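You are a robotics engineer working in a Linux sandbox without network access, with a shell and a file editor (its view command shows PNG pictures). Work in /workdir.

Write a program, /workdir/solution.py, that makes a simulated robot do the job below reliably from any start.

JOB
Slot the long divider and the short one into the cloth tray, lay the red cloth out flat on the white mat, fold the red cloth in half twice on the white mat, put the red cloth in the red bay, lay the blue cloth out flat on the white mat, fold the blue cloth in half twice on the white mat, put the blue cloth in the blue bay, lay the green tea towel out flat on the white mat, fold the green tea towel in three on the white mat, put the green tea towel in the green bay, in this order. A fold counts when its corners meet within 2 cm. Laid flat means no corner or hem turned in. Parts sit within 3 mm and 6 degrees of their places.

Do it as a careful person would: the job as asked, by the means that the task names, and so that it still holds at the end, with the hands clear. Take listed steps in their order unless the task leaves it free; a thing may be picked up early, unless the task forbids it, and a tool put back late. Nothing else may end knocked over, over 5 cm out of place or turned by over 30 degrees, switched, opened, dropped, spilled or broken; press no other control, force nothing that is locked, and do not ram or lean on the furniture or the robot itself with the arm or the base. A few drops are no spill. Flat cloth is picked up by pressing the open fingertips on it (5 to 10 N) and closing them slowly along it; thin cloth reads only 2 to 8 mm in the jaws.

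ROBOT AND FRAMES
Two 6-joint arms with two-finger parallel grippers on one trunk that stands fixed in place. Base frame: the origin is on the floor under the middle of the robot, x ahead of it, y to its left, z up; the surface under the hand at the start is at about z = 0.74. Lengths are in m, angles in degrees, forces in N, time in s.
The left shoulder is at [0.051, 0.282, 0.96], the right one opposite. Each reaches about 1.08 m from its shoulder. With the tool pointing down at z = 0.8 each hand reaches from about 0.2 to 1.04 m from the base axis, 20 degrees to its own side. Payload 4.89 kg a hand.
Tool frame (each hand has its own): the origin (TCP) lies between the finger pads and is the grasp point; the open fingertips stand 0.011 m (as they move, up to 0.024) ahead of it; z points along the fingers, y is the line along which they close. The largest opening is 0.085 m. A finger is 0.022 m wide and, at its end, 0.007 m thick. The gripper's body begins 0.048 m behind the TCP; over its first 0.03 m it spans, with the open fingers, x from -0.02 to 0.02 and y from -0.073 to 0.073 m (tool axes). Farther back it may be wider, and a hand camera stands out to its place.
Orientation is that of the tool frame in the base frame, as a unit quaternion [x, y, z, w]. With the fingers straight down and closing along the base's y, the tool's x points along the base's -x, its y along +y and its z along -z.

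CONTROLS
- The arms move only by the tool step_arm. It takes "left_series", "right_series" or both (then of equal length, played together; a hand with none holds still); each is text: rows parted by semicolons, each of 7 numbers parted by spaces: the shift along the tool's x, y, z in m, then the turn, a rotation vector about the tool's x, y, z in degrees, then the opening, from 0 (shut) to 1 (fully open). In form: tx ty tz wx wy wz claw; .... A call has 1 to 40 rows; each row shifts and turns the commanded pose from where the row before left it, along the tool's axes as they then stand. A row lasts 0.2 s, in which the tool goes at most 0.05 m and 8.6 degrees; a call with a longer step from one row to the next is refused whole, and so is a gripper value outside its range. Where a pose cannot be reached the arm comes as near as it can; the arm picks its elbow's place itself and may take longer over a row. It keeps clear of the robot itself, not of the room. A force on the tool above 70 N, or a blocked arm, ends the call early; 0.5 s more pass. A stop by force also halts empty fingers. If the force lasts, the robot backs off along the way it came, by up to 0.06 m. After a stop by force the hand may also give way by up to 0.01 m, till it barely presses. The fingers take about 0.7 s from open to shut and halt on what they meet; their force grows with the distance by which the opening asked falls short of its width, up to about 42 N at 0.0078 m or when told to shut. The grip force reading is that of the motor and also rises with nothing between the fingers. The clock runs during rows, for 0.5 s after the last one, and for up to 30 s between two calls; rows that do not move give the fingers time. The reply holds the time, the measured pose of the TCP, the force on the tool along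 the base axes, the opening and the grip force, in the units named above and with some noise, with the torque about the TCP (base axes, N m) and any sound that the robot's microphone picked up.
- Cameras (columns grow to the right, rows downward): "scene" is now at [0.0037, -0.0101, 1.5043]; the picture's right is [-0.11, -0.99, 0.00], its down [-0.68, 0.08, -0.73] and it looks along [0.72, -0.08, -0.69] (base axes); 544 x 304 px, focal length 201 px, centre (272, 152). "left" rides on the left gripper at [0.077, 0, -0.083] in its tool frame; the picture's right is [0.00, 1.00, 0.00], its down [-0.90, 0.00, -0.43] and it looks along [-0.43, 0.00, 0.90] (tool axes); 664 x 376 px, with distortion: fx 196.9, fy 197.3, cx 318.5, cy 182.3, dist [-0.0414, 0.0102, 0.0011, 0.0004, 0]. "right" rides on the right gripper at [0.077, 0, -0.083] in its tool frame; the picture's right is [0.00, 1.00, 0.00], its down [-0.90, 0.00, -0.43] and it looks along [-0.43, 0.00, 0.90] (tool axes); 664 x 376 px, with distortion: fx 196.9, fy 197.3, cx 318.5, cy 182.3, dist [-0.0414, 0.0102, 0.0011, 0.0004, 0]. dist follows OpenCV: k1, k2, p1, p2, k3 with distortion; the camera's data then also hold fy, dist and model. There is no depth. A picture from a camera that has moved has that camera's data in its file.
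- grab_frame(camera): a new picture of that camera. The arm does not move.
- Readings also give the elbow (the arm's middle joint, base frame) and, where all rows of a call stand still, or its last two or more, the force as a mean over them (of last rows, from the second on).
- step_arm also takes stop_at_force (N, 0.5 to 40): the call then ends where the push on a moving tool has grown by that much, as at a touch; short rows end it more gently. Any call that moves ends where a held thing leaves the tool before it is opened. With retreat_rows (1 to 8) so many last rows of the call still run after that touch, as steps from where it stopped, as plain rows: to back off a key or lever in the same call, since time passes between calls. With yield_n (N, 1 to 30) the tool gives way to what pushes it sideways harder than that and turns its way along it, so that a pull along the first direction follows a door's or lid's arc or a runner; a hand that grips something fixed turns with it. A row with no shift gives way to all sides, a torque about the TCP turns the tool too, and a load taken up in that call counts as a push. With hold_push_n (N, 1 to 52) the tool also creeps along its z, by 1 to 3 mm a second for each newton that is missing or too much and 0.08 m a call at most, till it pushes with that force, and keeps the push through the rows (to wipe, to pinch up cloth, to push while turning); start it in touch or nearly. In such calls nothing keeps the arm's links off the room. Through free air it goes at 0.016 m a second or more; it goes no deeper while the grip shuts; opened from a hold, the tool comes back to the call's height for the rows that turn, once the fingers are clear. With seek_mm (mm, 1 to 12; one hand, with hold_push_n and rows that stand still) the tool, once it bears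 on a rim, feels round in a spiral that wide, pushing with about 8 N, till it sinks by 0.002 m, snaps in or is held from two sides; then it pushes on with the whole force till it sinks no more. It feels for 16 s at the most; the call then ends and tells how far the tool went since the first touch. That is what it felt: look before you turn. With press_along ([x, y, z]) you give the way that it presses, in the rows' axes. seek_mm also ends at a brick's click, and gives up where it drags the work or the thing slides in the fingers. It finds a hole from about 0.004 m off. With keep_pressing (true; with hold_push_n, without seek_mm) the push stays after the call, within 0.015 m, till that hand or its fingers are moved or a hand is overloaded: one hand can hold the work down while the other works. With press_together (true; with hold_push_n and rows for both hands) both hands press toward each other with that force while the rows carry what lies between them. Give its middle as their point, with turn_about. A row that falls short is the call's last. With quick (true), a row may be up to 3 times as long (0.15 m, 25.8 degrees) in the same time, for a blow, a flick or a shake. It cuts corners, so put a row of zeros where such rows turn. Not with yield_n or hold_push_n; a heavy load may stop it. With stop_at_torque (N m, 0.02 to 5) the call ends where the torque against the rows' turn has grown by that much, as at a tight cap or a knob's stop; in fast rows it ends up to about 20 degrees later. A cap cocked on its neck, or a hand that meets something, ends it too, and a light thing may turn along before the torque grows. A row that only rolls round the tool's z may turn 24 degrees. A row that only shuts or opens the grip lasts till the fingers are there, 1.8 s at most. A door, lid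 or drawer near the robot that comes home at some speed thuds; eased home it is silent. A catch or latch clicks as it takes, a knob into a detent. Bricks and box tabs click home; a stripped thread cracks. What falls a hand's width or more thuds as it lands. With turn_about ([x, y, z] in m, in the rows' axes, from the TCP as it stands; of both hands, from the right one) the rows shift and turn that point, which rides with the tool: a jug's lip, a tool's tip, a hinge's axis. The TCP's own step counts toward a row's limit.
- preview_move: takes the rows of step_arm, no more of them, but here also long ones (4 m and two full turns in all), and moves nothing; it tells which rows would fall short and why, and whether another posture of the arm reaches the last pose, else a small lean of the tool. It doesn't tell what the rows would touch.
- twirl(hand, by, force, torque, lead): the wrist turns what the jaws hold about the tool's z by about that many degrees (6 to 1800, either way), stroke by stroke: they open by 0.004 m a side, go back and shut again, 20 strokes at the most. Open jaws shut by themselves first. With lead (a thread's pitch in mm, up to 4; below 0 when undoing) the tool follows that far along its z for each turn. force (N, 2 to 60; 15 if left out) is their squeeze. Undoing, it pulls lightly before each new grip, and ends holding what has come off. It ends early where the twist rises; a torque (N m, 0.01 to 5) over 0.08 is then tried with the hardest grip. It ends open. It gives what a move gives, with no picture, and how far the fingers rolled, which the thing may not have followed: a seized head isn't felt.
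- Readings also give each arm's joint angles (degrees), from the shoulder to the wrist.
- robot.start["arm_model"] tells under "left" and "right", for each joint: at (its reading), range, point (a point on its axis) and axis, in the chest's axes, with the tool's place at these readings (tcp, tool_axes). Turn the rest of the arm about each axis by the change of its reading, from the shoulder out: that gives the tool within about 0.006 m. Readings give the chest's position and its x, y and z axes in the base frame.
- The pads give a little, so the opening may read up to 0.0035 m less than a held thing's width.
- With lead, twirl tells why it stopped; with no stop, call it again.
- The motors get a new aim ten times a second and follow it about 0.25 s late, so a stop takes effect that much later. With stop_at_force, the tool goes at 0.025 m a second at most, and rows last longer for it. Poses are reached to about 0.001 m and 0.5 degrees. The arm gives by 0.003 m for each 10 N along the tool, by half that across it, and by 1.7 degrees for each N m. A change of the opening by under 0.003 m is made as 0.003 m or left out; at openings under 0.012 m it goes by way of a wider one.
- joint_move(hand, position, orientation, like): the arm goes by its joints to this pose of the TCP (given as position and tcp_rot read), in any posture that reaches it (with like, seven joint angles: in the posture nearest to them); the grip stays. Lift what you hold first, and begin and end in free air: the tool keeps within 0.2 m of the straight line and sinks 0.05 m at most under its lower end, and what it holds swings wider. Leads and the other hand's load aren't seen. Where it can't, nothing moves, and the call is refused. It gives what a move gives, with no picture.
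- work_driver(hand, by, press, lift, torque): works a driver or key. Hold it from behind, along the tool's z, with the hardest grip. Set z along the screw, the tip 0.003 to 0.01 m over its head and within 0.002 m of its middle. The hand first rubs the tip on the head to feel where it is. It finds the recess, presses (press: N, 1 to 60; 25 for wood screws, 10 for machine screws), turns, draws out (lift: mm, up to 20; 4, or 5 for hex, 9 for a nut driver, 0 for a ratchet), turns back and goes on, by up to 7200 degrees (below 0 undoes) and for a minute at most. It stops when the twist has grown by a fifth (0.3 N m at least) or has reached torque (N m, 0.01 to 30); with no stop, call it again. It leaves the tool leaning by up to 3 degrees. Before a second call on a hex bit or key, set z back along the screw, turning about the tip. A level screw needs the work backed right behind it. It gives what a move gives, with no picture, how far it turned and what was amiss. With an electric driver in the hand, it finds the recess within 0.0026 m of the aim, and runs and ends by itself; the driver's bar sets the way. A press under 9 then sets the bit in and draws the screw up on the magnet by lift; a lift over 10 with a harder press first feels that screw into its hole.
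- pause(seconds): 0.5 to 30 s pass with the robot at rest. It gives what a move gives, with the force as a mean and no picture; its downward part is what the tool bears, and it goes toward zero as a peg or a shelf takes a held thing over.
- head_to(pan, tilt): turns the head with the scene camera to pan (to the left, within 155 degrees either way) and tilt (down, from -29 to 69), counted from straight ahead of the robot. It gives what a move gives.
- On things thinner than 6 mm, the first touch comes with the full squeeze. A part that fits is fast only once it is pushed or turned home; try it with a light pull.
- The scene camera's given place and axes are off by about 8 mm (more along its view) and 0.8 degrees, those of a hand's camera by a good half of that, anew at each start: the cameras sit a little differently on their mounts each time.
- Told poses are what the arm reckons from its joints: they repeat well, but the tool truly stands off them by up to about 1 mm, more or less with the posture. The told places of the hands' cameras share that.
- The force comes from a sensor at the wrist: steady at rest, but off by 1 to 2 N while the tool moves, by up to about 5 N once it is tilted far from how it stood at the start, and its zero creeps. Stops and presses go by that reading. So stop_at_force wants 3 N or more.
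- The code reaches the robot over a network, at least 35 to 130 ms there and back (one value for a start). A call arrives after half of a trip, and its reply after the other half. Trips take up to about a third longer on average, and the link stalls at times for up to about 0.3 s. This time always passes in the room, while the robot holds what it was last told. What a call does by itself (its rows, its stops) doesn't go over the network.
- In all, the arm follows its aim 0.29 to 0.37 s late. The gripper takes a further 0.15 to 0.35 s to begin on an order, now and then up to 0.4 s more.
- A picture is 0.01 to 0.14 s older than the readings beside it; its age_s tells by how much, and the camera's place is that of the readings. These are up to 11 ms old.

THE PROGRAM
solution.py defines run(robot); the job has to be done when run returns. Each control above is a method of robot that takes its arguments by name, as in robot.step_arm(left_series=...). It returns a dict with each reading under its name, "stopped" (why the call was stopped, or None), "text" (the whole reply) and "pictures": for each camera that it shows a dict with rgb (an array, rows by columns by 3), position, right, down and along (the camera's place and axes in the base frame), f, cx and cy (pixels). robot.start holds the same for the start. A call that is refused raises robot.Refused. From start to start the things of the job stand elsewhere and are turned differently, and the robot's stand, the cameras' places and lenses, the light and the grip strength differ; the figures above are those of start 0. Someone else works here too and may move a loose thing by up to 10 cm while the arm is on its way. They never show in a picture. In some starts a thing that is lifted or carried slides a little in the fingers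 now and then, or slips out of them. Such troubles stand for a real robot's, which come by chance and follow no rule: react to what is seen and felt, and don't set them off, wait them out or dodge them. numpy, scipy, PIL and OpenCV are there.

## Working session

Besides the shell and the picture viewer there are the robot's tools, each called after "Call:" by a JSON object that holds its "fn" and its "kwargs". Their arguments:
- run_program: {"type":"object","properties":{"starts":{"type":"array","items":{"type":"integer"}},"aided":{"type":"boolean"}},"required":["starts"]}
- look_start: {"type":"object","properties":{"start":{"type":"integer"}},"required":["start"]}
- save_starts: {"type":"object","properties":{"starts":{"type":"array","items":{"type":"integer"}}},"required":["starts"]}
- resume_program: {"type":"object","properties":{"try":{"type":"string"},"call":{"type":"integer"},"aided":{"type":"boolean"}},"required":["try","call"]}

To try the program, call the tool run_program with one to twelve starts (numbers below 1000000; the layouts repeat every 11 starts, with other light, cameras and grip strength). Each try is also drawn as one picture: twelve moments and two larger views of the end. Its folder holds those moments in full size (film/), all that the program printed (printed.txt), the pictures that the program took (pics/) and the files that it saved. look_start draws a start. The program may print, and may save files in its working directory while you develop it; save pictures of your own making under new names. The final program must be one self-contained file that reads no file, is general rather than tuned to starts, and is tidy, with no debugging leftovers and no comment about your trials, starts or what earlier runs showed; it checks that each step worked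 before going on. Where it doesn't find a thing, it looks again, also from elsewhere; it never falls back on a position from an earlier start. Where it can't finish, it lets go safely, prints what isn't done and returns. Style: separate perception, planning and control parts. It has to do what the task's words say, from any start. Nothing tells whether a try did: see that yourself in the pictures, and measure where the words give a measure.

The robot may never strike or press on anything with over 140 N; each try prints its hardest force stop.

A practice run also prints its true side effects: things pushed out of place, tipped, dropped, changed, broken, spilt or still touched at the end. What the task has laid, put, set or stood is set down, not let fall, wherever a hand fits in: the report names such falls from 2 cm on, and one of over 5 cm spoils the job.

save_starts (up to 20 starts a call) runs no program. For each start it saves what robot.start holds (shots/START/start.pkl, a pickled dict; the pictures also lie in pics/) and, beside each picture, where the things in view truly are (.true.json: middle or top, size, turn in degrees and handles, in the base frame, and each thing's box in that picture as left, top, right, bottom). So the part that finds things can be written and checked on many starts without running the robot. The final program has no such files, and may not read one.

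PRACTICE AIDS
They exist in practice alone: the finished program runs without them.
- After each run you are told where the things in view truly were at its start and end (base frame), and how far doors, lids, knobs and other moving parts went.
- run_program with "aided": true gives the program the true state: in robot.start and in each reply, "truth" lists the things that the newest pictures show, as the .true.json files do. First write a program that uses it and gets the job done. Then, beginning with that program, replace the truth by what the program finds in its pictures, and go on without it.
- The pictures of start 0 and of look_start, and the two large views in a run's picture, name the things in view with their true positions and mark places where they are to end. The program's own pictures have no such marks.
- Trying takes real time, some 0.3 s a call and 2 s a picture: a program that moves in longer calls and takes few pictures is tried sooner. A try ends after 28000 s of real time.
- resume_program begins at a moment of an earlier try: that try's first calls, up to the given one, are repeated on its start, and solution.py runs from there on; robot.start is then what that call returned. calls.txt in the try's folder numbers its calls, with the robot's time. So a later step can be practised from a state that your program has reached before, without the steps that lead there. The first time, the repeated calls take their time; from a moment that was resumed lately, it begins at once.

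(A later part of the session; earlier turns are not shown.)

```bash
cd /workdir; cat dev/p3b_cloth.py dev/p3d_strategy.py
```

```text
# --- Holds on cloth ------------------------------------------------------------------

LAYER = 0.001           # the thickness of one layer of cloth
ONE_PLY = 0.0029        # a ridge of a single layer reads less than this in the jaws


@dataclass
class Cloth:
    """A cloth with its sizes (long, short): flat, and after each fold."""
    name: str
    colour: str
    sizes: tuple

    @property
    def size(self):
        return self.sizes[0]

    @property
    def square(self):
        return self.size[0] == self.size[1]

    def openness(self, outline):
        return outline.area / (self.size[0] * self.size[1])


HALVED_TWICE = ((0.245, 0.245), (0.245, 0.1225), (0.1225, 0.1225))
CLOTHS = (Cloth("red cloth", "red", HALVED_TWICE), Cloth("blue cloth", "blue", HALVED_TWICE),
          Cloth("green tea towel", "green", ((0.345, 0.245), (0.245, 0.115))))


@dataclass
class Pinch:
    """How cloth is pinched up: how far inside its edge, from what opening, sliding how far inwards, pressing how hard."""
    inset: float
    claw: float
    slide: float
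    press: float
    layers: int = 1


HEM_PINCH = Pinch(0.015, 0.45, 0.015, 7.0)
TOP_PINCH = Pinch(0.03, 0.3, 0.0, 2.5)          # takes only the upper of two layers
DEEP_PINCH = Pinch(0.028, 0.55, 0.0, 8.0)
CORNER_PINCH = Pinch(0.026, 0.45, 0.0, 6.0)
CREASE_PINCH = Pinch(0.018, 0.4, 0.0, 6.0)
DOUBLE_PINCH = Pinch(0.046, 0.45, 0.0, 7.0, layers=2)
STACK_PINCH = Pinch(0.032, 0.5, 0.0, 10.0, layers=3)


@dataclass
class Hold:
    """One or two places by which to lift a cloth, so that it hangs by drop and can be drawn down towards outward."""
    kind: str
    places: tuple
    outward: np.ndarray
    drop: float
    pinch: Pinch
    promise: float = 1.0

    @property
    def ridge(self):
        return self.outward if self.kind == "corner" else left_of(self.outward)

    @property
    def middle(self):
        return np.mean(self.places, axis=0)


def edge_hold(outline, first, last, cloth, pinch):
    """The Hold by both ends of a stretch of the outline, promising by how straight that is; None if it cannot be a hem."""
    edge = outline.stretch(first, last)
    span, inward = length(edge[-1] - edge[0]), left_of(unit(edge[-1] - edge[0]))
    depths = (edge - edge[0]) @ inward
    if span < 0.12 or len(edge) * 0.001 > 1.35 * span or abs(depths).max() > 0.045:
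        return None
    places = []
    for run in (edge[14:60], edge[:-14][::-1][:46]):
        roomy = outline.covers(run + (pinch.inset + 0.02) * inward)
        places.append(run[np.argmax(roomy) if roomy.any() else -1] + pinch.inset * inward)
    drop = cloth.size[span > cloth.size[1] + 0.015] - pinch.inset
    return Hold("hem", tuple(places), -inward, drop, pinch, np.interp(-depths.min(), [0.01, 0.04], [1, 0.15]))


def hem_holds(outline, cloth, pinch):
    """Holds by two vertices that may be neighbouring corners, or by one and a place along its hem."""
    def like_hem(span, hem):
        return np.interp(span / hem, [0.5, 0.8, 0.98, 1.05], [0.25, 1, 1, 0.03])

    vertices, (long, short), holds = outline.vertices(), cloth.size, []
    for a, b in itertools.permutations(vertices, 2):
        hold, span = edge_hold(outline, a.index, b.index, cloth, pinch), length(b.at - a.at)
        if hold:
            fits = max(0.8 * like_hem(span, short), like_hem(span, long) * (cloth.square or span > short + 0.005))
            hold.promise *= a.likeness * b.likeness * fits
            holds.append(hold)
    for vertex, ends in itertools.product(vertices, ((0, 185), (-185, 0))):
        hold = edge_hold(outline, vertex.index + ends[0], vertex.index + ends[1], cloth, pinch)
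        if hold:
            hold.promise *= 0.2 * vertex.likeness
            holds.append(hold)
    return holds


def corner_holds(outline, cloth, promise):
    """Holds with one hand by a vertex; the cloth then hangs out to its opposite corner."""
    cells, holds = outline.inner(0.001), []
    for vertex in outline.vertices():
        outward = unit(vertex.at - cells[np.linalg.norm(cells - vertex.at, axis=1) < 0.04].mean(axis=0))
        holds.append(Hold("corner", (vertex.at - CORNER_PINCH.inset * outward,), outward, np.hypot(*cloth.size) - 0.03,
                          CORNER_PINCH, promise * vertex.likeness))
    return holds


def crease_hold(corners, share, drop):
    """The Hold by both ends of a crease that runs across a cloth at this share of the way from its first side."""
    a0, a1, b1, b0 = corners
    ends = a0 + share * (b0 - a0), a1 + share * (b1 - a1)
    along = unit(ends[1] - ends[0])
    return Hold("crease", (ends[0] + CREASE_PINCH.inset * along, ends[1] - CREASE_PINCH.inset * along), left_of(along),
                drop, CREASE_PINCH)


def side_facing(corners, direction):
    """The middle and the outward normal of that side of a shape which faces this way."""
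    ends = np.roll(corners, -1, axis=0)
    k = int(np.argmax([-left_of(unit(b - a)) @ direction for a, b in zip(corners, ends)]))
    return (corners[k] + ends[k]) / 2, -left_of(unit(ends[k] - corners[k]))


def lies_in_bay(outline, cloth, bay):
    """Whether a cloth lies folded between the walls of its bay."""
    x, y, _ = abs(bay.inverse() @ np.c_[outline.points, np.zeros(len(outline.points))]).max(axis=0)
    return x < TRAY_HALF / 2 + 0.004 and y < TRAY_HALF / (1 + cloth.square) + 0.004 and lies_as(outline, cloth.sizes[-1], 0.018)


# --- Spreading -----------------------------------------------------------------------

NEARLY_FLAT, FLAT = 0.78, 0.93      # shares of a cloth's area that its outline covers
HEM_DRAWS = {0: 0.0, 25: 0.7, -25: 0.7, -90: 0.9, 90: 1.0, 180: 1.0}
CORNER_DRAWS = {-90: 0.0, -60: 0.3, -120: 0.3, 90: 0.5, 0: 0.8}


class Spreading:
    """Chooses, round by round, what is done next to a cloth that does not yet lie flat in its place."""

    def __init__(self, planner, cloth, chance):
        self.planner, self.cloth, self.chance = planner, cloth, chance
        self.history = []       # how open the cloth lay in each round
        self.stale = 0          # rounds since it last lay more open
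        self.set_down = []      # where the hands last let go of it
        self.missed = []        # where pinches have caught nothing since then
        self.layered = False    # whether a hand then held several layers
        self.remedies = []      # (kind, bearing) of what was tried on its flaws since then
        self.flawed = np.inf    # the summed depth of those flaws
        self.shifts = 0

    def lifted(self, places, layered):
        self.set_down, self.layered = places, layered
        self.missed, self.remedies, self.flawed, self.shifts = [], [], np.inf, 0

    def next_step(self, outline, others):
        """A Move, Comb or Slide, or None if the cloth lies flat in its place; others are the other cloths' outlines."""
        cloth, planner, openness = self.cloth, self.planner, self.cloth.openness(outline)
        self.stale = 0 if openness > max(self.history[-3:], default=0.0) + 0.03 else self.stale + 1
        self.history.append(openness)
        corners = outline.quad()
        askew, centre = planner.askew(corners, cloth), planner.place_for(cloth)
        if openness < NEARLY_FLAT or (abs(askew) > 30 and not cloth.square):
            return self.lift(outline, others)
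        leeway = np.interp(sum(past > FLAT - 0.03 for past in self.history), [6, 16], [0, 0.007])
        flaws = find_flaws(outline, cloth.size, leeway)
        flat = not flaws and openness > FLAT - 4 * leeway
        astray = max(abs(askew) / 8, length(corners.mean(axis=0) - centre) / 0.018)
        if astray > (1 if flat else 3) and self.shifts < 3:
            self.shifts += 1
            return planner.shifting(corners, centre, askew) or self.lift(outline, others)
        if flat and astray < 2:
            return None
        return self.remedy(outline, flaws) or self.lift(outline, others)

    def remedy(self, outline, flaws):
        """A way not yet tried to undo the deepest flaws while the cloth stays on the table, or None."""
        flawed = sum(flaw.depth for flaw in flaws)
        if flawed < self.flawed - 0.01:
            self.remedies, self.flawed = self.remedies[-1:], flawed
        flaws = sorted(flaws, key=lambda flaw: -flaw.depth * (1.5 if flaw.kind == "corner" else 1.0))
        for flaw, kind in ((flaw, kind) for some in (flaws[:1], flaws[1:2]) for kind in ("comb", "overhang") for flaw in some):
            facing = bearing(flaw.outward)
            if len(self.remedies) >= 4 or any(kind == k and abs(wrap(facing - b)) < 35 for k, b in self.remedies):
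                continue
            if kind == "comb":
                step = self.planner.combing(outline, flaw, self.comb_press(flaw))
            else:
                step = self.planner.overhanging(outline.quad(), self.cloth, flaw)
            if step:
                self.remedies.append((kind, facing))
                if kind == "overhang":
                    self.remedies = [(k, b + step.spin) for k, b in self.remedies]
                return step
        return None

    def comb_press(self, flaw):
        return -3.0 if flaw.kind == "corner" else 1.5

    def holds(self, outline, others):
        """The holds worth trying; the longer the cloth has not opened, the more chance has a say in their promise."""
        cloth, openness = self.cloth, self.history[-1]
        heaped = openness < 0.33 or not self.planner.bench.on_mat(outline.centre, 0.02)
        pinch = DEEP_PINCH if len(self.missed) > 1 else HEM_PINCH
        if self.layered and self.stale and not self.missed and self.chance.random() < 0.5:
            pinch = TOP_PINCH
        holds = corner_holds(outline, cloth, 1.0 if heaped else 0.02 * (1 + self.stale * (openness < NEARLY_FLAT)))
        holds += hem_holds(outline, cloth, pinch) if self.set_down or not heaped else []
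        for hold in holds:
            def among(places):
                return [any(length(place - other) < 0.04 for other in places) for place in hold.places]

            hold.promise *= 0.15 ** all(among(self.set_down)) * 0.5 ** sum(among(self.missed))
            room = min((length(place - other.nearest(place)) for place in hold.places for other in others), default=1.0)
            hold.promise *= np.interp(room, [0.03, 0.06], [0.05, 1.0])
            hold.promise *= 0.5 if openness > NEARLY_FLAT and hold.drop > cloth.size[1] else 1.0
            hold.promise *= np.exp(self.chance.normal(0, 0.1 + 0.1 * min(self.stale, 8)))
        return sorted(holds, key=lambda hold: -hold.promise)

    def courses(self, hold, outline):
        draws = HEM_DRAWS if hold.kind == "hem" else CORNER_DRAWS
        return list(self.planner.laying(hold, outline.centre, self.planner.place_for(self.cloth), draws))

    def lift(self, outline, others):
        """The Move that promises most for lifting the cloth and laying it out anew."""
        best, worth = None, 0.0
        for hold in self.holds(outline, others):
            if hold.promise <= worth:
                break
            move = self.planner.fit(hold, self.courses(hold, outline), tries=2)
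            if move and hold.promise * np.exp(-0.3 * move.cost) > worth:
                best, worth = move, hold.promise * np.exp(-0.3 * move.cost)
        if best is None:
            raise Setback(f"no hold on the {self.cloth.name} is within reach")
        return best
```

```bash
cd /workdir; cat dev/p3c_moves.py
```

```text
# --- Moves with cloth ----------------------------------------------------------------

def nearest_leg(points, place):
    """The index of the point that comes next for something at this place on the way through the points."""
    misses = [length(place - a) + length(b - place) - length(b - a) for a, b in zip(points, points[1:])]
    return int(np.argmin(misses)) + 1 if misses and min(misses) < 0.01 else 0


def nearest_leg(points, place):
    """The index of the point that comes next for something at this place on the way through the points."""
    misses = [length(place - a) + length(b - place) - length(b - a) for a, b in zip(points, points[1:])]
    return int(np.argmin(misses)) + 1 if misses and min(misses) < 0.01 else 0


@dataclass
class Step:
    """Where the hands that hold a cloth are: their middle, the fingertips' height, how far they have turned and swung."""
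    middle: np.ndarray
    z: float
    spin: float = 0.0
    tilt: tuple = (0.0, 0.0)


@dataclass
class Course:
    """The steps up to where a cloth hangs and the steps down from there."""
    cost: float
    rise: list
    fall: list


@dataclass
class Move:
    """A hold with the poses in which the hands pinch it and the course along which they take it."""
    hold: Hold
    rig: "Rig"
    course: Course
    cost: float


@dataclass
class Comb:
    """One hand holds a cloth down while the other one's shut fingertips sweep along the stroke with this press."""
    spots: dict
    sweeper: str
    stroke: np.ndarray
    press: float


@dataclass
class Slide:
    """One hand presses on a cloth and takes it over the table through these poses."""
    side: str
    poses: list
    spin: float


class Rig:
    """The hands that hold a cloth, moved as one."""

    def __init__(self, reach, spots):
        self.reach, self.spots = reach, spots
        self.middle = np.mean([pose.p[:2] for pose in spots.values()], axis=0)
        self.span = 2 * length(next(iter(spots.values())).p[:2] - self.middle)

    def widened(self, span):
        return Rig(self.reach, {side: spot.shifted(at_height(unit(spot.p[:2] - self.middle) * (span - self.span) / 2, 0))
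                                for side, spot in self.spots.items()})

    def attitude(self, side, step):
        return swung(step.tilt) @ turn(UP, step.spin) @ self.spots[side].R

    def poses(self, step):
        """The hands' poses, leant where they must be, or None if the arms cannot take them."""
        poses = {}
        for side, spot in self.spots.items():
            xy = step.middle + turn(UP, step.spin)[:2, :2] @ (spot.p[:2] - self.middle)
            pose = Pose(at_height(xy, step.z), self.attitude(side, step))
            for _ in range(2):
                pose = pose and self.reach.lean(side, Pose(at_height(xy, step.z + touch_height(pose.R)), pose.R), 0.008)
            if pose is None:
                return None
            poses[side] = pose
        return poses if len(poses) == 1 or self.reach.apart(poses) > 0.018 else None

    def path(self, steps):
        """The poses for a list of steps, or None if one cannot be taken or a wrist would overturn."""
        path, last = [], None
        for step in steps:
            poses = self.poses(step)
            if poses is None:
                return None
            rolls = np.array([self.reach.arms[s].posture(p).wrist_roll for s, p in poses.items()])
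            if last is not None and abs(rolls - last).max() > 120:
                return None
            path.append(poses)
            last = rolls
        return path


def carried(start, goal, z, spin):
    """Steps at one height from one place to another while turning."""
    count = max(2, int(abs(spin) / 20) + 1, int(length(goal - start) / 0.08) + 1)
    return [Step(start + (goal - start) * k / count, z, spin * k / count) for k in range(1, count + 1)]


class ClothPlanner:
    """Chooses how the hands pinch a hold and along which course they take it."""

    def __init__(self, reach, bench):
        self.reach, self.bench = reach, bench

    def place_for(self, cloth):
        """Where on the mat a cloth is best worked: drawn to the left where the left arm would else have far to go."""
        room = (self.bench.mat_size[1] - cloth.size[0]) / 2 - 0.008
        return self.bench.mat + np.clip(-0.15 - self.bench.mat[1], 0, room) * heading(self.bench.yaw + 90)[:2]

    def pinch_poses(self, side, place, hold):
        """(cost, pose, posture) for pinching up the ridge of a hold at one of its places, the best first."""
        found, z = [], self.bench.height_at(place) + LAYER * (hold.pinch.layers - 1)
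        skews = (0,) if hold.kind in ("crease", "stack") else (0, 12, -12, 24, -24)
        for skew, flip, pitch in itertools.product(skews, (0, 180), (0, 10, -10, 20, -20, 30, -30, 40, -40)):
            R = tool_down(bearing(hold.ridge) + skew + flip, pitch)
            pose = Pose(at_height(place, z + touch_height(R, hold.pinch.claw)), R)
            if self.reach.fits(side, pose) and self.reach.fits(side, pose.backed(0.05)):
                posture = self.reach.arms[side].posture(pose)
                found.append(((skew / 25) ** 2 + (pitch / 35) ** 2 + (posture.wrist_roll / 400) ** 2, pose, posture))
        return sorted(found, key=lambda option: option[0])

    def pinch_choices(self, hold, sides):
        """(cost, poses, wrist rolls) for the given hands at the places of a hold, the best first."""
        places = dict(zip(sides, hold.places))
        options = [self.pinch_poses(side, place, hold)[:36] for side, place in places.items()]
        choices = []
        for both in itertools.product(*options):
            if len(both) == 1 or gap_between(both[0][2], both[1][2]) > 0.025:
                choices.append((sum(o[0] for o in both), dict(zip(places, (o[1] for o in both))),
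                                np.array([o[2].wrist_roll for o in both])))
        return sorted(choices, key=lambda choice: choice[0])

    def fit(self, hold, courses, tries=3, leeway=50.0):
        """The cheapest Move along one of these courses, or None; leaning a hand by leeway at the end costs 1."""
        best = None
        for sides in itertools.permutations(SIDES, len(hold.places)):
            choices = self.pinch_choices(hold, sides)
            for course in sorted(courses, key=lambda course: course.cost):
                last = course.fall[-1]
                for pinch_cost, spots, _ in [c for c in choices if abs(c[2] + last.spin).max() < 175][:tries]:
                    if best and course.cost + pinch_cost >= best.cost:
                        break
                    rig = Rig(self.reach, spots)
                    path = rig.path(course.fall[::-1]) and rig.path(course.rise + course.fall)
                    if path:
                        leaning = max(p.angle_to(Pose(p.p, rig.attitude(s, last))) for s, p in path[-1].items())
                        total = course.cost + pinch_cost + (leaning / leeway) ** 2
                        if best is None or total < best.cost:
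                            best = Move(hold, rig, course, total)
        return best

    def widest(self, move, span):
        """The rig of a move widened as far towards this span as its course allows."""
        rigs = (move.rig.widened(trial) for trial in np.arange(span, move.rig.span, -0.025))
        return next((rig for rig in rigs if rig.path(move.course.rise[-1:] + move.course.fall)), move.rig)

    def laying(self, hold, body, centre, draws):
        """Courses that lift a cloth, turn it and draw it down round this centre; draws gives the cost of each bearing.

        Drawn away from the robot, it is pulled up over the table's edge, which strips open what is tucked under.
        """
        bench, z, hang, both = self.bench, self.bench.mat_z, hold.drop - 0.01, len(hold.places) == 2
        top = z + hang + 0.03
        over = np.array([np.clip(body[0], bench.edge_x + 0.08, bench.mat[0]), body[1]])
        over = (over + hold.middle) / 2 if over[0] < hold.middle[0] else over
        rise = [Step(hold.middle + (over - hold.middle) * k ** 2, z + (top - z) * k) for k in (0.15, 0.4, 0.7, 1.0)]
        for (draw, cost), aside in itertools.product(draws.items(), (0.0, 0.04)):
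            spin, ahead = wrap(bench.yaw + draw - bearing(hold.outward)), heading(bench.yaw + draw)[:2]
            stripped = both and abs(draw) <= 30
            end = centre + [0, aside] + ahead * (hold.drop / 2 - 0.018)
            start = end - ahead * ((end[0] - bench.edge_x + 0.06) / ahead[0] if stripped else hang + 0.07 * both)
            tray_side = min(start[1], end[1]) - 0.12 * abs(ahead[0])
            start, end = (place + [0, max(0.0, bench.mat[1] - 0.17 - tray_side)] for place in (start, end))
            down, run, knee = (0.07, 0.15, 0.08) if stripped else (-0.012, 0.03 + 0.07 * both, 0.028)
            fall = [Step(start, z + hang - down, spin)]
            fall += [Step(place, height, spin) for place, height in zip(np.linspace(start + ahead * run, end - 0.04 * ahead, 4),
                                                                        np.linspace(z + hang - knee, z + 0.022, 4))]
            if abs(spin) < 150 or not both:
                yield Course(cost + 10 * aside + (spin / 150) ** 2, rise,
                             carried(over, start, top, spin) + fall + [Step(end, z + 0.009, spin)])

    def halving(self, hold, centre):
        """Courses that lift a cloth by a crease through its middle and drape it so that it lies round this centre."""
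        z, middle, hang = self.bench.mat_z, hold.middle, hold.drop
        for sign, roll in itertools.product((1, -1), (50, 35)):
            ahead = sign * hold.outward
            end = centre + ahead * hang / 2
            start = end - ahead * (hang + 0.05)
            rise = [Step(middle, z + hang + 0.025)] + carried(middle, start, z + hang + 0.025, 0.0)
            fall = [Step(start + ahead * run, z + height, 0.0, -ahead * roll * share) for run, height, share in
                    ((0.015, hang - 0.003, 0.3), (0.095, hang - 0.04, 0.6), (hang + 0.05, 0.008, 1.0))]
            yield Course((50 - roll) / 15, rise, fall)

    def pleating(self, hold):
        """Courses that lift a crease a third of the way along a cloth and lay it on the far hem, which stays down."""
        z, middle, ahead, free = self.bench.mat_z, hold.middle, hold.outward, hold.drop
        for roll in (50, 35):
            steps = [Step(middle + ahead * (2 * free * run + 0.024 * np.sin(np.radians(roll * share))),
                          z + free * height, 0.0, -ahead * roll * share)
                     for run, height, share in ((0.04, 0.2, 0), (0.2, 0.6, 0), (0.42, 0.86, 0.2), (0.6, 0.82, 0.4),
                                                (0.8, 0.54, 0.7), (0.94, 0.26, 0.9), (1.0, 0.08, 1))]
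            yield Course((50 - roll) / 15, steps[:-1], steps[-1:])

    def stowing(self, hold, bay, draws):
        """Courses that hang a folded cloth over the rim of a bay and draw it in along one of these bearings."""
        z, middle, hang = bay.p[2], hold.middle, hold.drop
        top = z + PLATE_HEIGHT + hang + 0.03
        for draw in draws:
            spin, ahead = wrap(bearing(bay.R[:, 0]) + draw - bearing(hold.outward)), heading(bearing(bay.R[:, 0]) + draw)[:2]
            end = bay.p[:2] + ahead * (hang / 2 - 0.008)
            start = end - ahead * (hang + 0.05)
            over = middle - hold.outward * min(hang / 2, 0.06)
            for spin in (spin, spin - np.sign(spin) * 360):
                rise = [Step(middle + (over - middle) * k ** 2, z + (top - z) * k) for k in (0.15, 0.5, 1.0)]
                fall = [Step(start + ahead * run, z + height, spin) for run, height in
                        ((0.0, hang + 0.02), (0.07, hang - 0.004), (hang + 0.027, 0.066), (hang + 0.05, 0.011))]
                yield Course((spin / 200) ** 2, rise + carried(over, start, top, spin), fall)

    def pressing_poses(self, side, place, yaws, tilts):
        """(cost, pose, posture) for shut fingertips on a place, the best first; yaws gives the cost of each bearing."""
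        found = []
        for (yaw, cost), tilt in itertools.product(yaws.items(), tilts):
            R = tilted(yaw, tilt)
            pose = Pose(at_height(place, self.bench.height_at(place) + touch_height(R, 0.0)), R)
            if self.reach.fits(side, pose) and self.reach.fits(side, pose.backed(0.05)):
                posture = self.reach.arms[side].posture(pose)
                found.append((cost + (length(tilt) / 25) ** 2 + (posture.wrist_roll / 300) ** 2, pose, posture))
        return sorted(found, key=lambda option: option[0])[:24]

    def combing(self, outline, flaw, press):
        """The Comb that sweeps outwards over a flaw, or None."""
        out, options = flaw.outward, []
        start = flaw.at - max(flaw.depth + 0.03, 0.07 * (flaw.kind == "hem")) * out
        stroke = at_height(flaw.at + (flaw.depth + 0.012) * out - start, 0)
        across = {bearing(out) + flip + skew: (skew / 40) ** 2 for flip in (90, -90) for skew in (0, 20, -20, 45, -45)}
        for (pinner, sweeper), away in itertools.product(itertools.permutations(SIDES), (0.16, 0.13, 0.1)):
            if outline.covers(start - (away + 0.015) * out):
                far = {side: unit(start - self.reach.arms[side].base[:2]) for side in SIDES}
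                pins = self.pressing_poses(pinner, start - away * out, dict.fromkeys(range(0, 360, 45), 0.0),
                                           [0 * out, 18 * out, 30 * out, 20 * far[pinner], 35 * far[pinner]])
                sweeps = self.pressing_poses(sweeper, start, across, [0 * out, -15 * out, 15 * far[sweeper], 30 * far[sweeper]])
                options += [(0.4 * pin[0] + sweep[0], {pinner: pin[1], sweeper: sweep[1]}, sweeper) for sweep in sweeps
                            if self.reach.fits(sweeper, sweep[1].shifted(stroke))
                            for pin in pins if gap_between(pin[2], sweep[2]) > 0.025]
        return Comb(*min(options, key=lambda option: option[0])[1:], stroke, press) if options else None

    def sliding(self, place, along, steps):
        """The Slide that starts at a place, with the fingers open along this bearing, and goes through the steps, or None."""
        z, options = self.bench.height_at(place) + touch_height(tool_down(), 1.0), []
        for side, flip in itertools.product(SIDES, (90, -90)):
            poses = [Pose(at_height(step.middle, z), tool_down(along + flip + step.spin)) for step in [Step(place, z)] + steps]
            rolls = np.array([self.reach.arms[side].posture(pose).wrist_roll for pose in poses])
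            if all(self.reach.fits(side, pose) for pose in poses) and abs(np.diff(rolls)).max() < 120:
                options.append((abs(rolls).max() / 600 + length(place - self.reach.arms[side].base[:2]), side, poses))
        return Slide(*min(options, key=lambda option: option[0])[1:], steps[-1].spin) if options else None

    def askew(self, corners, cloth):
        """The least turn that squares a cloth with the mat, its long side along the mat's."""
        return wrap(self.bench.yaw + 90 - long_bearing(corners), 90 if cloth.square else 180)

    def shifting(self, corners, centre, spin=0.0):
        """The Slide that takes a cloth to this centre while turning it, or None."""
        middle = corners.mean(axis=0)
        return self.sliding(middle, long_bearing(corners), carried(middle, centre, 0.0, spin))

    def overhanging(self, corners, cloth, flaw):
        """The Slide that takes a flaw out over the table's edge and back, or None; only a square cloth bears turning."""
        bench, middle = self.bench, corners.mean(axis=0)
        facing = wrap(bench.yaw + 180 - bearing(flaw.outward))
        spin = np.sign(facing) * max(0.0, abs(facing) - 20 * (flaw.kind == "corner")) * cloth.square
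        if abs(facing - spin) > 60:
            return None
        place, spun = middle - 0.025 * flaw.outward, turn(UP, spin)[:2, :2]
        inside = bench.mat + [0.02, 0] + spun @ (place - middle)
        tip = spun @ (flaw.at - flaw.depth * flaw.outward - place)
        outside = np.array([max(bench.edge_x - 0.035 - tip[0], bench.edge_x + 0.055), inside[1]])
        last = spin + self.askew((corners - middle) @ spun.T, cloth)
        home = self.place_for(cloth) + turn(UP, last)[:2, :2] @ (place - middle)
        steps = carried(place, inside, 0.0, spin) + [Step(outside, 0.0, spin), Step(inside, 0.0, spin), Step(home, 0.0, last)]
        return self.sliding(place, long_bearing(corners), steps)

    def first_fold(self, corners, cloth):
        """The Move that halves a flat square cloth or lays a long one in three, or None."""
        moves, corners = [], long_side_first(corners)
        for k in range(4) if cloth.square else (1, 3):
            shape = np.roll(corners, -k, axis=0)
            run = side_lengths(shape)[1::2].mean()
            if cloth.square:
                hold = crease_hold(shape, 1 / 2, run / 2 - 0.016)
                moves.append(self.fit(hold, list(self.halving(hold, self.place_for(cloth))), tries=8))
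            else:
                hold = crease_hold(shape, 1 / 3, run / 3 - 0.016)
                moves.append(self.fit(hold, list(self.pleating(hold)), tries=12))
        return min(filter(None, moves), key=lambda move: move.cost, default=None)

    def second_fold(self, corners, crease):
        """The Move that halves a cloth again whose first crease faces this way, or None."""
        edge, facing = side_facing(corners, -crease)
        run, moves = side_lengths(long_side_first(corners))[::2].mean(), []
        for way in (1, -1):
            hold = Hold("crease", (edge - DOUBLE_PINCH.inset * facing,), way * left_of(facing), run / 2 - 0.016, DOUBLE_PINCH)
            moves.append(self.fit(hold, list(self.halving(hold, self.bench.mat)), tries=8))
        return min(filter(None, moves), key=lambda move: move.cost, default=None)

    def into_bay(self, corners, cloth, crease, bay):
        """The Move that takes a folded cloth to its bay, a square by its last crease and a long one by an end, or None."""
        moves = []
        for way in [crease] if cloth.square else [left_of(crease), -left_of(crease)]:
            edge, facing = side_facing(corners, way)
            drop = length(edge - side_facing(corners, -way)[0]) - STACK_PINCH.inset - 0.013
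            hold = Hold("stack", (edge - STACK_PINCH.inset * facing,), facing, drop, STACK_PINCH)
            moves.append(self.fit(hold, list(self.stowing(hold, bay, (0,) if cloth.square else (90, -90))), tries=18, leeway=10))
        return min(filter(None, moves), key=lambda move: move.cost, default=None)

    def parting(self, outline, other, park):
        """(Move, pin) for one hand to take another cloth off towards park while the other holds this one down, or None."""
        bench, grips, pins = self.bench, other.inner(0.02), outline.inner(0.018)
        gaps = np.array([length(place - outline.nearest(place)) for place in grips])
        place = grips[np.argmin(abs(gaps - 0.045) + 0.1 * np.linalg.norm(grips - outline.centre, axis=1))]
        away = unit(park - outline.nearest(place))
        goal = place + away * max(0.13, (park - place) @ away)
        hold = Hold("corner", (place,), -away, 0.1, CORNER_PINCH)
        course = Course(0.0, [Step(place + 0.06 * away, bench.mat_z + 0.06)],
                        carried(place + 0.06 * away, goal, bench.mat_z + 0.14, 0.0) + [Step(goal, bench.mat_z + 0.045)])
        for apart, side in itertools.product((0.13, 0.16, 0.2), SIDES):
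            pin = pins[np.argmin(abs(np.linalg.norm(pins - place, axis=1) - apart) + 0.3 * (pins - place) @ away)]
            holding = self.pressing_poses(other_side(side), pin, dict.fromkeys(range(0, 360, 45), 0.0), [0 * away, 20 * away])
            for (_, spot, posture), (_, pose, held) in itertools.product(self.pinch_poses(side, place, hold)[:20], holding):
                rig = Rig(self.reach, {side: spot})
                path = gap_between(posture, held) > 0.025 and rig.path(course.rise + course.fall)
                if path and all(self.reach.apart({**poses, other_side(side): pose}) > 0.02 for poses in path):
                    return Move(hold, rig, course, 0.0), {other_side(side): pose}
        return None

    def over_tray(self, outline, tray):
        """A pose of the right hand over that part of a cloth on the tray which lies farthest from walls and dividers."""
        places = outline.inner(0.02)
        x, y, _ = (tray.inverse() @ np.c_[places, np.zeros(len(places))]).T
        free = np.minimum.reduce([abs(x), abs(np.maximum(abs(x), abs(y)) - TRAY_HALF), np.where(x < 0, abs(y), 1.0)])
        place = at_height(places[np.argmax(free)], tray.p[2] + 0.1)
        poses = [Pose(place, tool_down(yaw)) for yaw in (0, 45, -45, 90, -90)]
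        return next((pose for pose in poses if self.reach.fits("right", pose.raised(-0.08))), poses[0])
```

```bash
cd /workdir; cat dev/p2b_cloth.py dev/p4_ctl.py dev/p4b_mover.py
```

```text
# --- Cloth ---------------------------------------------------------------------------

FREE_ROWS = 195     # a hand's picture shows no part of its own open gripper above this row


def unhidden(picture):
    """Where a hand's picture is not covered by its own black gripper."""
    bright = cv2.GaussianBlur(picture.rgb.max(axis=2), (0, 0), 1.0)
    tinted = np.maximum.reduce([colour_score(picture.rgb, c) for c in ("red", "green", "blue")]) > 1
    hidden = (bright < 110) & ~tinted
    hidden[:FREE_ROWS] = False
    hidden = cv2.morphologyEx(hidden.astype(np.uint8), cv2.MORPH_OPEN, np.ones((5, 5), np.uint8))
    return cv2.dilate(hidden, np.ones((7, 7), np.uint8)) == 0


def colour_map(pictures, colour, grid, z):
    """The colour's score on a level plane: the least of the pictures that show a place, 0 where none does."""
    points = grid.points(z)
    scores = [np.where(p.sample(unhidden(p), points) > 0.99, p.sample(colour_score(p.rgb, colour), points), np.inf)
              for p in pictures]
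    score = np.min(scores, axis=0)
    return np.where(np.isfinite(score), score, 0.0), np.isfinite(score)


@dataclass
class Vertex:
    """A place where an outline turns left, by so many degrees."""
    index: int
    at: np.ndarray
    turn: float

    @property
    def likeness(self):
        """From 0 to 1, how likely it is one of the cloth's own corners."""
        return float(np.interp(self.turn, [30, 45, 70, 110], [0.1, 0.3, 0.8, 1.0]))


class Outline:
    """The outline of a cloth seen from above, as points 1 mm apart that run anticlockwise."""

    def __init__(self, mask, grid, whole):
        self.mask, self.grid, self.whole = mask, grid, whole
        contour = max(cv2.findContours(mask.astype(np.uint8), cv2.RETR_EXTERNAL, cv2.CHAIN_APPROX_NONE)[0], key=len)
        points = ndimage.gaussian_filter1d(grid.to_world(contour[:, 0]), 1.5, axis=0, mode="wrap")
        if cv2.contourArea(points.astype(np.float32), oriented=True) < 0:
            points = points[::-1]
        points = np.vstack([points, points[:1]])
        run = np.r_[0, np.cumsum(np.linalg.norm(np.diff(points, axis=0), axis=1))]
        marks = np.arange(0, run[-1], 0.001)
        self.points = np.stack([np.interp(marks, run, points[:, k]) for k in (0, 1)], -1)
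        self.area = float(mask.sum()) * grid.cell ** 2
        self.centre = grid.to_world(np.argwhere(mask).mean(axis=0)[::-1])

    def point(self, index):
        return self.points[index % len(self.points)]

    def stretch(self, first, last):
        """The points from one index to another, going round."""
        return self.point(first + np.arange((last - first) % len(self.points) + 1))

    def nearest(self, xy):
        return self.points[np.argmin(np.linalg.norm(self.points - xy, axis=1))]

    def covers(self, xy):
        return self.grid.pick(self.mask, xy)

    def inner(self, depth):
        """Places 4 mm apart that lie at least this deep inside, or else the deepest."""
        deep = ndimage.distance_transform_edt(self.mask)[::4, ::4] * self.grid.cell
        return self.grid.to_world(4 * np.argwhere(deep >= min(depth, deep.max()))[:, ::-1])

    def vertices(self):
        def turning(step):
            ahead, behind = ((way * (np.roll(self.points, -way * step, axis=0) - self.points)) @ [1, 1j] for way in (1, -1))
            return np.angle(ahead / behind, deg=True)

        wide = turning(22)
        sharp = wide + 0.5 * turning(9)
        peaks = (sharp == ndimage.maximum_filter1d(sharp, 41, mode="wrap")) & (wide > 28)
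        return [Vertex(int(k), self.points[k], float(wide[k])) for k in np.flatnonzero(peaks)]

    def box(self):
        """The corners, anticlockwise, of the smallest rectangle round the outline."""
        corners = cv2.boxPoints(cv2.minAreaRect(self.points.astype(np.float32) * 1000)).astype(float) / 1000
        return corners if left_of(corners[1] - corners[0]) @ (corners[2] - corners[1]) > 0 else corners[::-1]

    def quad(self):
        """The four corners, anticlockwise, of the straight-sided shape that fits the outline best."""
        corners = self.box()
        for _ in range(2):
            along = unit(np.roll(corners, -1, axis=0) - corners)
            nearest = np.argmin([abs((self.points - c) @ left_of(u)) for c, u in zip(corners, along)], axis=0)
            lines = []
            for k in range(4):
                part = self.points[nearest == k]
                part = part[len(part) // 10:] if len(part) > 10 else corners[[k, (k + 1) % 4]]
                fit = cv2.fitLine((part * 1000).astype(np.float32), cv2.DIST_HUBER, 0, 0.01, 0.01)[:, 0].astype(float)
                lines.append((fit[2:] / 1000, fit[:2] if abs(fit[:2] @ along[k]) > 0.9 else along[k]))
            corners = np.array([p + u * ((q - p) @ left_of(v)) / (u @ left_of(v))
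                                for (p, u), (q, v) in zip(lines[-1:] + lines[:-1], lines)])
        return corners


def find_outline(pictures, colour, near, z, shun=None):
    """The largest patch of this colour around a place, leaving out the places that shun tells; None if there is none."""
    grid = Grid(near, 0.3, 0.001)
    score, seen = colour_map(pictures, colour, grid, z)
    mask = score > 1
    if shun is not None:
        mask &= ~shun(grid.points(z))
    mask = cv2.morphologyEx(mask.astype(np.uint8), cv2.MORPH_CLOSE, np.ones((3, 3), np.uint8))
    labels, count = ndimage.label(ndimage.binary_fill_holes(mask))
    if count == 0:
        return None
    index = np.arange(1, count + 1)
    areas = ndimage.sum(mask, labels, index) * grid.cell ** 2
    away = np.linalg.norm(np.array(ndimage.center_of_mass(labels > 0, labels, index)) - grid.count / 2, axis=1) * grid.cell
    best = int(np.argmax(areas * np.exp(-(away / 0.2) ** 2)))
    if areas[best] < 0.003:
        return None
    mask = labels == best + 1
    seen[[0, -1]] = seen[:, [0, -1]] = False
    rim = cv2.dilate(mask.astype(np.uint8), np.ones((5, 5), np.uint8)) > 0
    return Outline(mask, grid, whole=(rim & ~mask & ~seen).sum() < 25)



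def side_lengths(corners):
    return np.linalg.norm(np.roll(corners, -1, axis=0) - corners, axis=1)


def long_side_first(corners):
    return np.roll(corners, -int(side_lengths(corners) @ [1, -1, 1, -1] < 0), axis=0)


def long_bearing(corners):
    a, b, c, d = long_side_first(corners)
    return bearing(b - a + c - d)


@dataclass
class Flaw:
    """A place where a nearly flat cloth falls short of its rectangle by depth: a corner or hem is turned in, or pleated."""
    kind: str
    at: np.ndarray
    outward: np.ndarray
    depth: float


def find_flaws(outline, size, leeway=0.0):
    """The flaws of a cloth that should lie as a rectangle of this size (long, short)."""
    corners, flaws = long_side_first(outline.quad()), []
    for k, (a, b) in enumerate(zip(corners, np.roll(corners, -1, axis=0))):
        along, nearest = unit(b - a), outline.nearest(a)
        if length(a - nearest) > 0.012 + leeway:
            flaws.append(Flaw("corner", nearest, unit(a - nearest), length(a - nearest)))
        lack = size[k % 2] - length(b - a)
        if lack > 0.017 + leeway:
            flaws += [Flaw("hem", end + 0.04 * left_of(along), way * along, lack) for end, way in ((a, -1), (b, 1))]
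        marks = np.linspace(a, b, 13)[3:-3]
        dents = [length(mark - outline.nearest(mark)) * (not outline.covers(mark)) for mark in marks]
        if max(dents) > 0.009 + leeway:
            flaws.append(Flaw("hem", outline.nearest(marks[np.argmax(dents)]), -left_of(along), max(dents)))
    return flaws


def lies_as(outline, size, over=0.012):
    """Whether a cloth covers a rectangle of this size (long, short) and nothing sticks out by more than over."""
    excess = side_lengths(long_side_first(outline.box()))[:2] - size
    return excess.max() < over and excess.min() > -0.02 and outline.area > 0.86 * size[0] * size[1]

# ======================================================================================
# Control
# ======================================================================================

ROW_SHIFT, ROW_TURN, ROW_TIME, MAX_ROWS = 0.048, 8.4, 0.2, 40
ARM_STIFFNESS = 3300.0      # N for each m that the tool is pressed down


class Hands:
    """The two arms: turns poses into rows, plays them and keeps the newest readings."""

    def __init__(self, robot):
        self.robot = robot
        self.state = dict(robot.start)
        self.claw = {s: min(1.0, self.opening(s) / MAX_OPENING) for s in SIDES}
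        self.mount = {s: None for s in SIDES}

    def pose(self, side):
        return Pose(np.array(self.state[side + "_position"], float),
                    Rotation.from_quat(self.state[side + "_tcp_rot"]).as_matrix())

    def poses(self):
        return {side: self.pose(side) for side in SIDES}

    def opening(self, side):
        return float(self.state[side + "_opening"])

    def force(self, side):
        return np.array(self.state[side + "_force"], float)

    def torque(self, side):
        return np.array(self.state[side + "_ft_torque"], float)

    def call(self, control, **arguments):
        try:
            reply = getattr(self.robot, control)(**arguments)
        except self.robot.Refused as refusal:
            raise Setback(f"the robot refused a move: {refusal}") from None
        self.state.update(reply)
        return reply

    def look(self, camera):
        return Picture(self.call("grab_frame", camera=camera)["pictures"][camera], self.mount.get(camera))

    def wait(self, seconds):
        self.call("pause", seconds=seconds)

    def play(self, tracks, **options):
        """Plays, for each hand, a list of (pose, claw) with one entry a row; returns why it stopped, or None."""
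        rows = {}
        for side, track in tracks.items():
            here, rows[side] = self.pose(side), []
            for pose, claw in track:
                step = here.inverse() @ pose
                spin = Rotation.from_matrix(step.R).as_rotvec(degrees=True)
                rows[side].append(" ".join(f"{v:.5f}" for v in (*step.p, *spin, np.clip(claw, 0, 1))))
                here = pose
        count = len(next(iter(rows.values())))
        for first in range(0, count, MAX_ROWS):
            series = {side + "_series": "; ".join(r[first:first + MAX_ROWS]) for side, r in rows.items()}
            reply = self.call("step_arm", **series, **options)
            for side, track in tracks.items():
                self.claw[side] = track[min(first + MAX_ROWS, count) - 1][1]
            if reply["stopped"]:
                return reply["stopped"]
        return None

    def move(self, *legs, **options):
        """Moves through legs; each is a dict of a pose and a claw ("left", "left_claw", ...), "speed" or "rows"."""
        sides = [s for s in SIDES if any(s in leg or s + "_claw" in leg for leg in legs)]
        here = {s: (self.pose(s), self.claw[s]) for s in sides}
        tracks = {s: [] for s in sides}
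        stride = 2.9 if options.get("quick") else 1.0
        for leg in legs:
            goal = {s: (leg.get(s, here[s][0]), leg.get(s + "_claw", here[s][1])) for s in sides}
            shift = min(ROW_SHIFT * stride, leg.get("speed", 1.0) * ROW_TIME)
            count = max(leg.get("rows", 1), *(int(np.ceil(max(
                length(goal[s][0].p - here[s][0].p) / shift,
                here[s][0].angle_to(goal[s][0]) / (ROW_TURN * stride)))) for s in sides))
            for s in sides:
                (a, claw_a), (b, claw_b) = here[s], goal[s]
                tracks[s] += [(a.towards(b, k / count), claw_a + (claw_b - claw_a) * k / count)
                              for k in range(1, count + 1)]
            here = goal
        return self.play(tracks, **options)

    def nudge(self, steps, **options):
        """Plays, for each hand, rows of (shift in the base frame, claw), counted from the commanded pose."""
        tracks = {}
        for side, rows in steps.items():
            shifts = np.cumsum([shift for shift, _ in rows], axis=0)
            tracks[side] = [(self.pose(side).shifted(shift), claw) for shift, (_, claw) in zip(shifts, rows)]
        return self.play(tracks, **options)


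class Mover:
    """Planned motion of the hands through free air."""

    def __init__(self, hands, reach):
        self.hands, self.reach = hands, reach

    def legs(self, goal, start=None, **extra):
        points = self.reach.route(start or self.hands.poses(), goal)
        if points is None:
            raise Setback("there is no free way for the hands")
        return [dict(point, **extra) for point in points]

    def go(self, goal, settle=False, **extra):
        stopped = self.hands.move(*self.legs(goal, **extra), *[dict(rows=2)] * settle)
        if stopped:
            raise Setback(f"a move was cut short: {stopped}")

    def rest_pose(self, side):
        y = 0.36 if side == "left" else max(-0.36, self.reach.wall_y + 0.22)
        return Pose(np.array([0.48, y, 1.02]), tool_down(0))

    def rest(self, *sides):
        self.go({side: self.rest_pose(side) for side in sides})

    def look_at(self, side, target, bearings, **how):
        """A list with a picture of the target from this hand, or an empty one if it has no place to look from."""
        pose = self.reach.viewpoint(side, target, bearings, self.hands.pose(other_side(side)), **how)
        if pose is None:
            return []
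        self.go({side: pose}, settle=True, **{side + "_claw": 1.0})
        return [self.hands.look(side)]

    def touch(self, spots, claw, slack=0.0):
        """Brings the fingertips down on their spots, whose height may be off by slack; returns how hard each hand then presses."""
        hands, still = self.hands, np.zeros(3)
        above = {s: self.reach.lean(s, pose.backed(0.05).raised(0.04), 0.004) or pose.backed(0.05) for s, pose in spots.items()}
        if len(spots) == 1:
            self.rest(other_side(*spots))
        hands.move(*self.legs(above, **{s + "_claw": claw for s in spots}), {s: p.backed(0.05) for s, p in spots.items()},
                   dict({s: p.raised(0.012 + slack) for s, p in spots.items()}, speed=0.12), dict(rows=4))
        zero = {s: hands.force(s)[2] for s in spots}
        sink = {s: spots[s].p - hands.pose(s).p + (slack + 0.0001) * UP for s in spots}
        for _ in range(5 + int(2000 * slack)):
            hands.nudge({s: [(0.7 * sink[s], claw), (0.3 * sink[s], claw)] + [(still, claw)] * 3 for s in spots})
            push = {s: hands.force(s)[2] - zero[s] for s in spots}
            sink = {s: -0.001 * UP * (push[s] < 1.0) for s in spots}
            if min(push.values()) >= 1.0:
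                break
        return push


def mat_views(hands, mover, bench):
    """Pictures of the mat from several sides and heights, for each hand."""
    reach, views = mover.reach, {side: [] for side in SIDES}
    mover.rest("left")
    for side in SIDES[::-1]:
        base = reach.arms[side].base[:2]
        out = unit(bench.mat - base)
        radius = min(length(bench.mat - base) - 0.02, 0.82)
        for yaw, height, tilt, back, aside in ((-115, 0.30, 0, 0, 0), (-45, 0.13, 0, 0, -0.12), (-20, 0.15, 0, 0, 0.12),
                                               (20, 0.26, 28, 0.1, 0), (115, 0.2, 0, 0, 0)):
            place = at_height(base + (radius - back) * out + [0, aside], bench.mat_z + height)
            pose = reach.lean(side, Pose(place, tilted(reach.outward(side, place) + yaw, tilt * out)))
            if pose:
                mover.go({side: pose}, settle=True, **{side + "_claw": 1.0})
                views[side].append(hands.look(side))
        mover.rest(side)
    return views


def survey(hands, mover):
    """Finds the mat from high above, then calibrates the hands' cameras on it; returns the Bench."""
    for aside in (None, 0.0, -0.12, 0.12):
        if aside is not None:
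            mover.go({side: Pose(np.array([0.55, aside + y, 1.1]), tool_down(0)) for side, y in zip(SIDES, (0.15, -0.2))})
        bench = find_mat([hands.look(side) for side in SIDES])
        if bench is None:
            continue
        mover.reach.wall_y = bench.mat[1] - WALL_FROM_MAT
        mounts, bench, misfit = calibrate(mat_views(hands, mover, bench), bench)
        if misfit < 0.001:
            hands.mount = mounts
            mover.reach.wall_y = bench.mat[1] - WALL_FROM_MAT
            return bench
    raise Setback("the white mat was not found")
```

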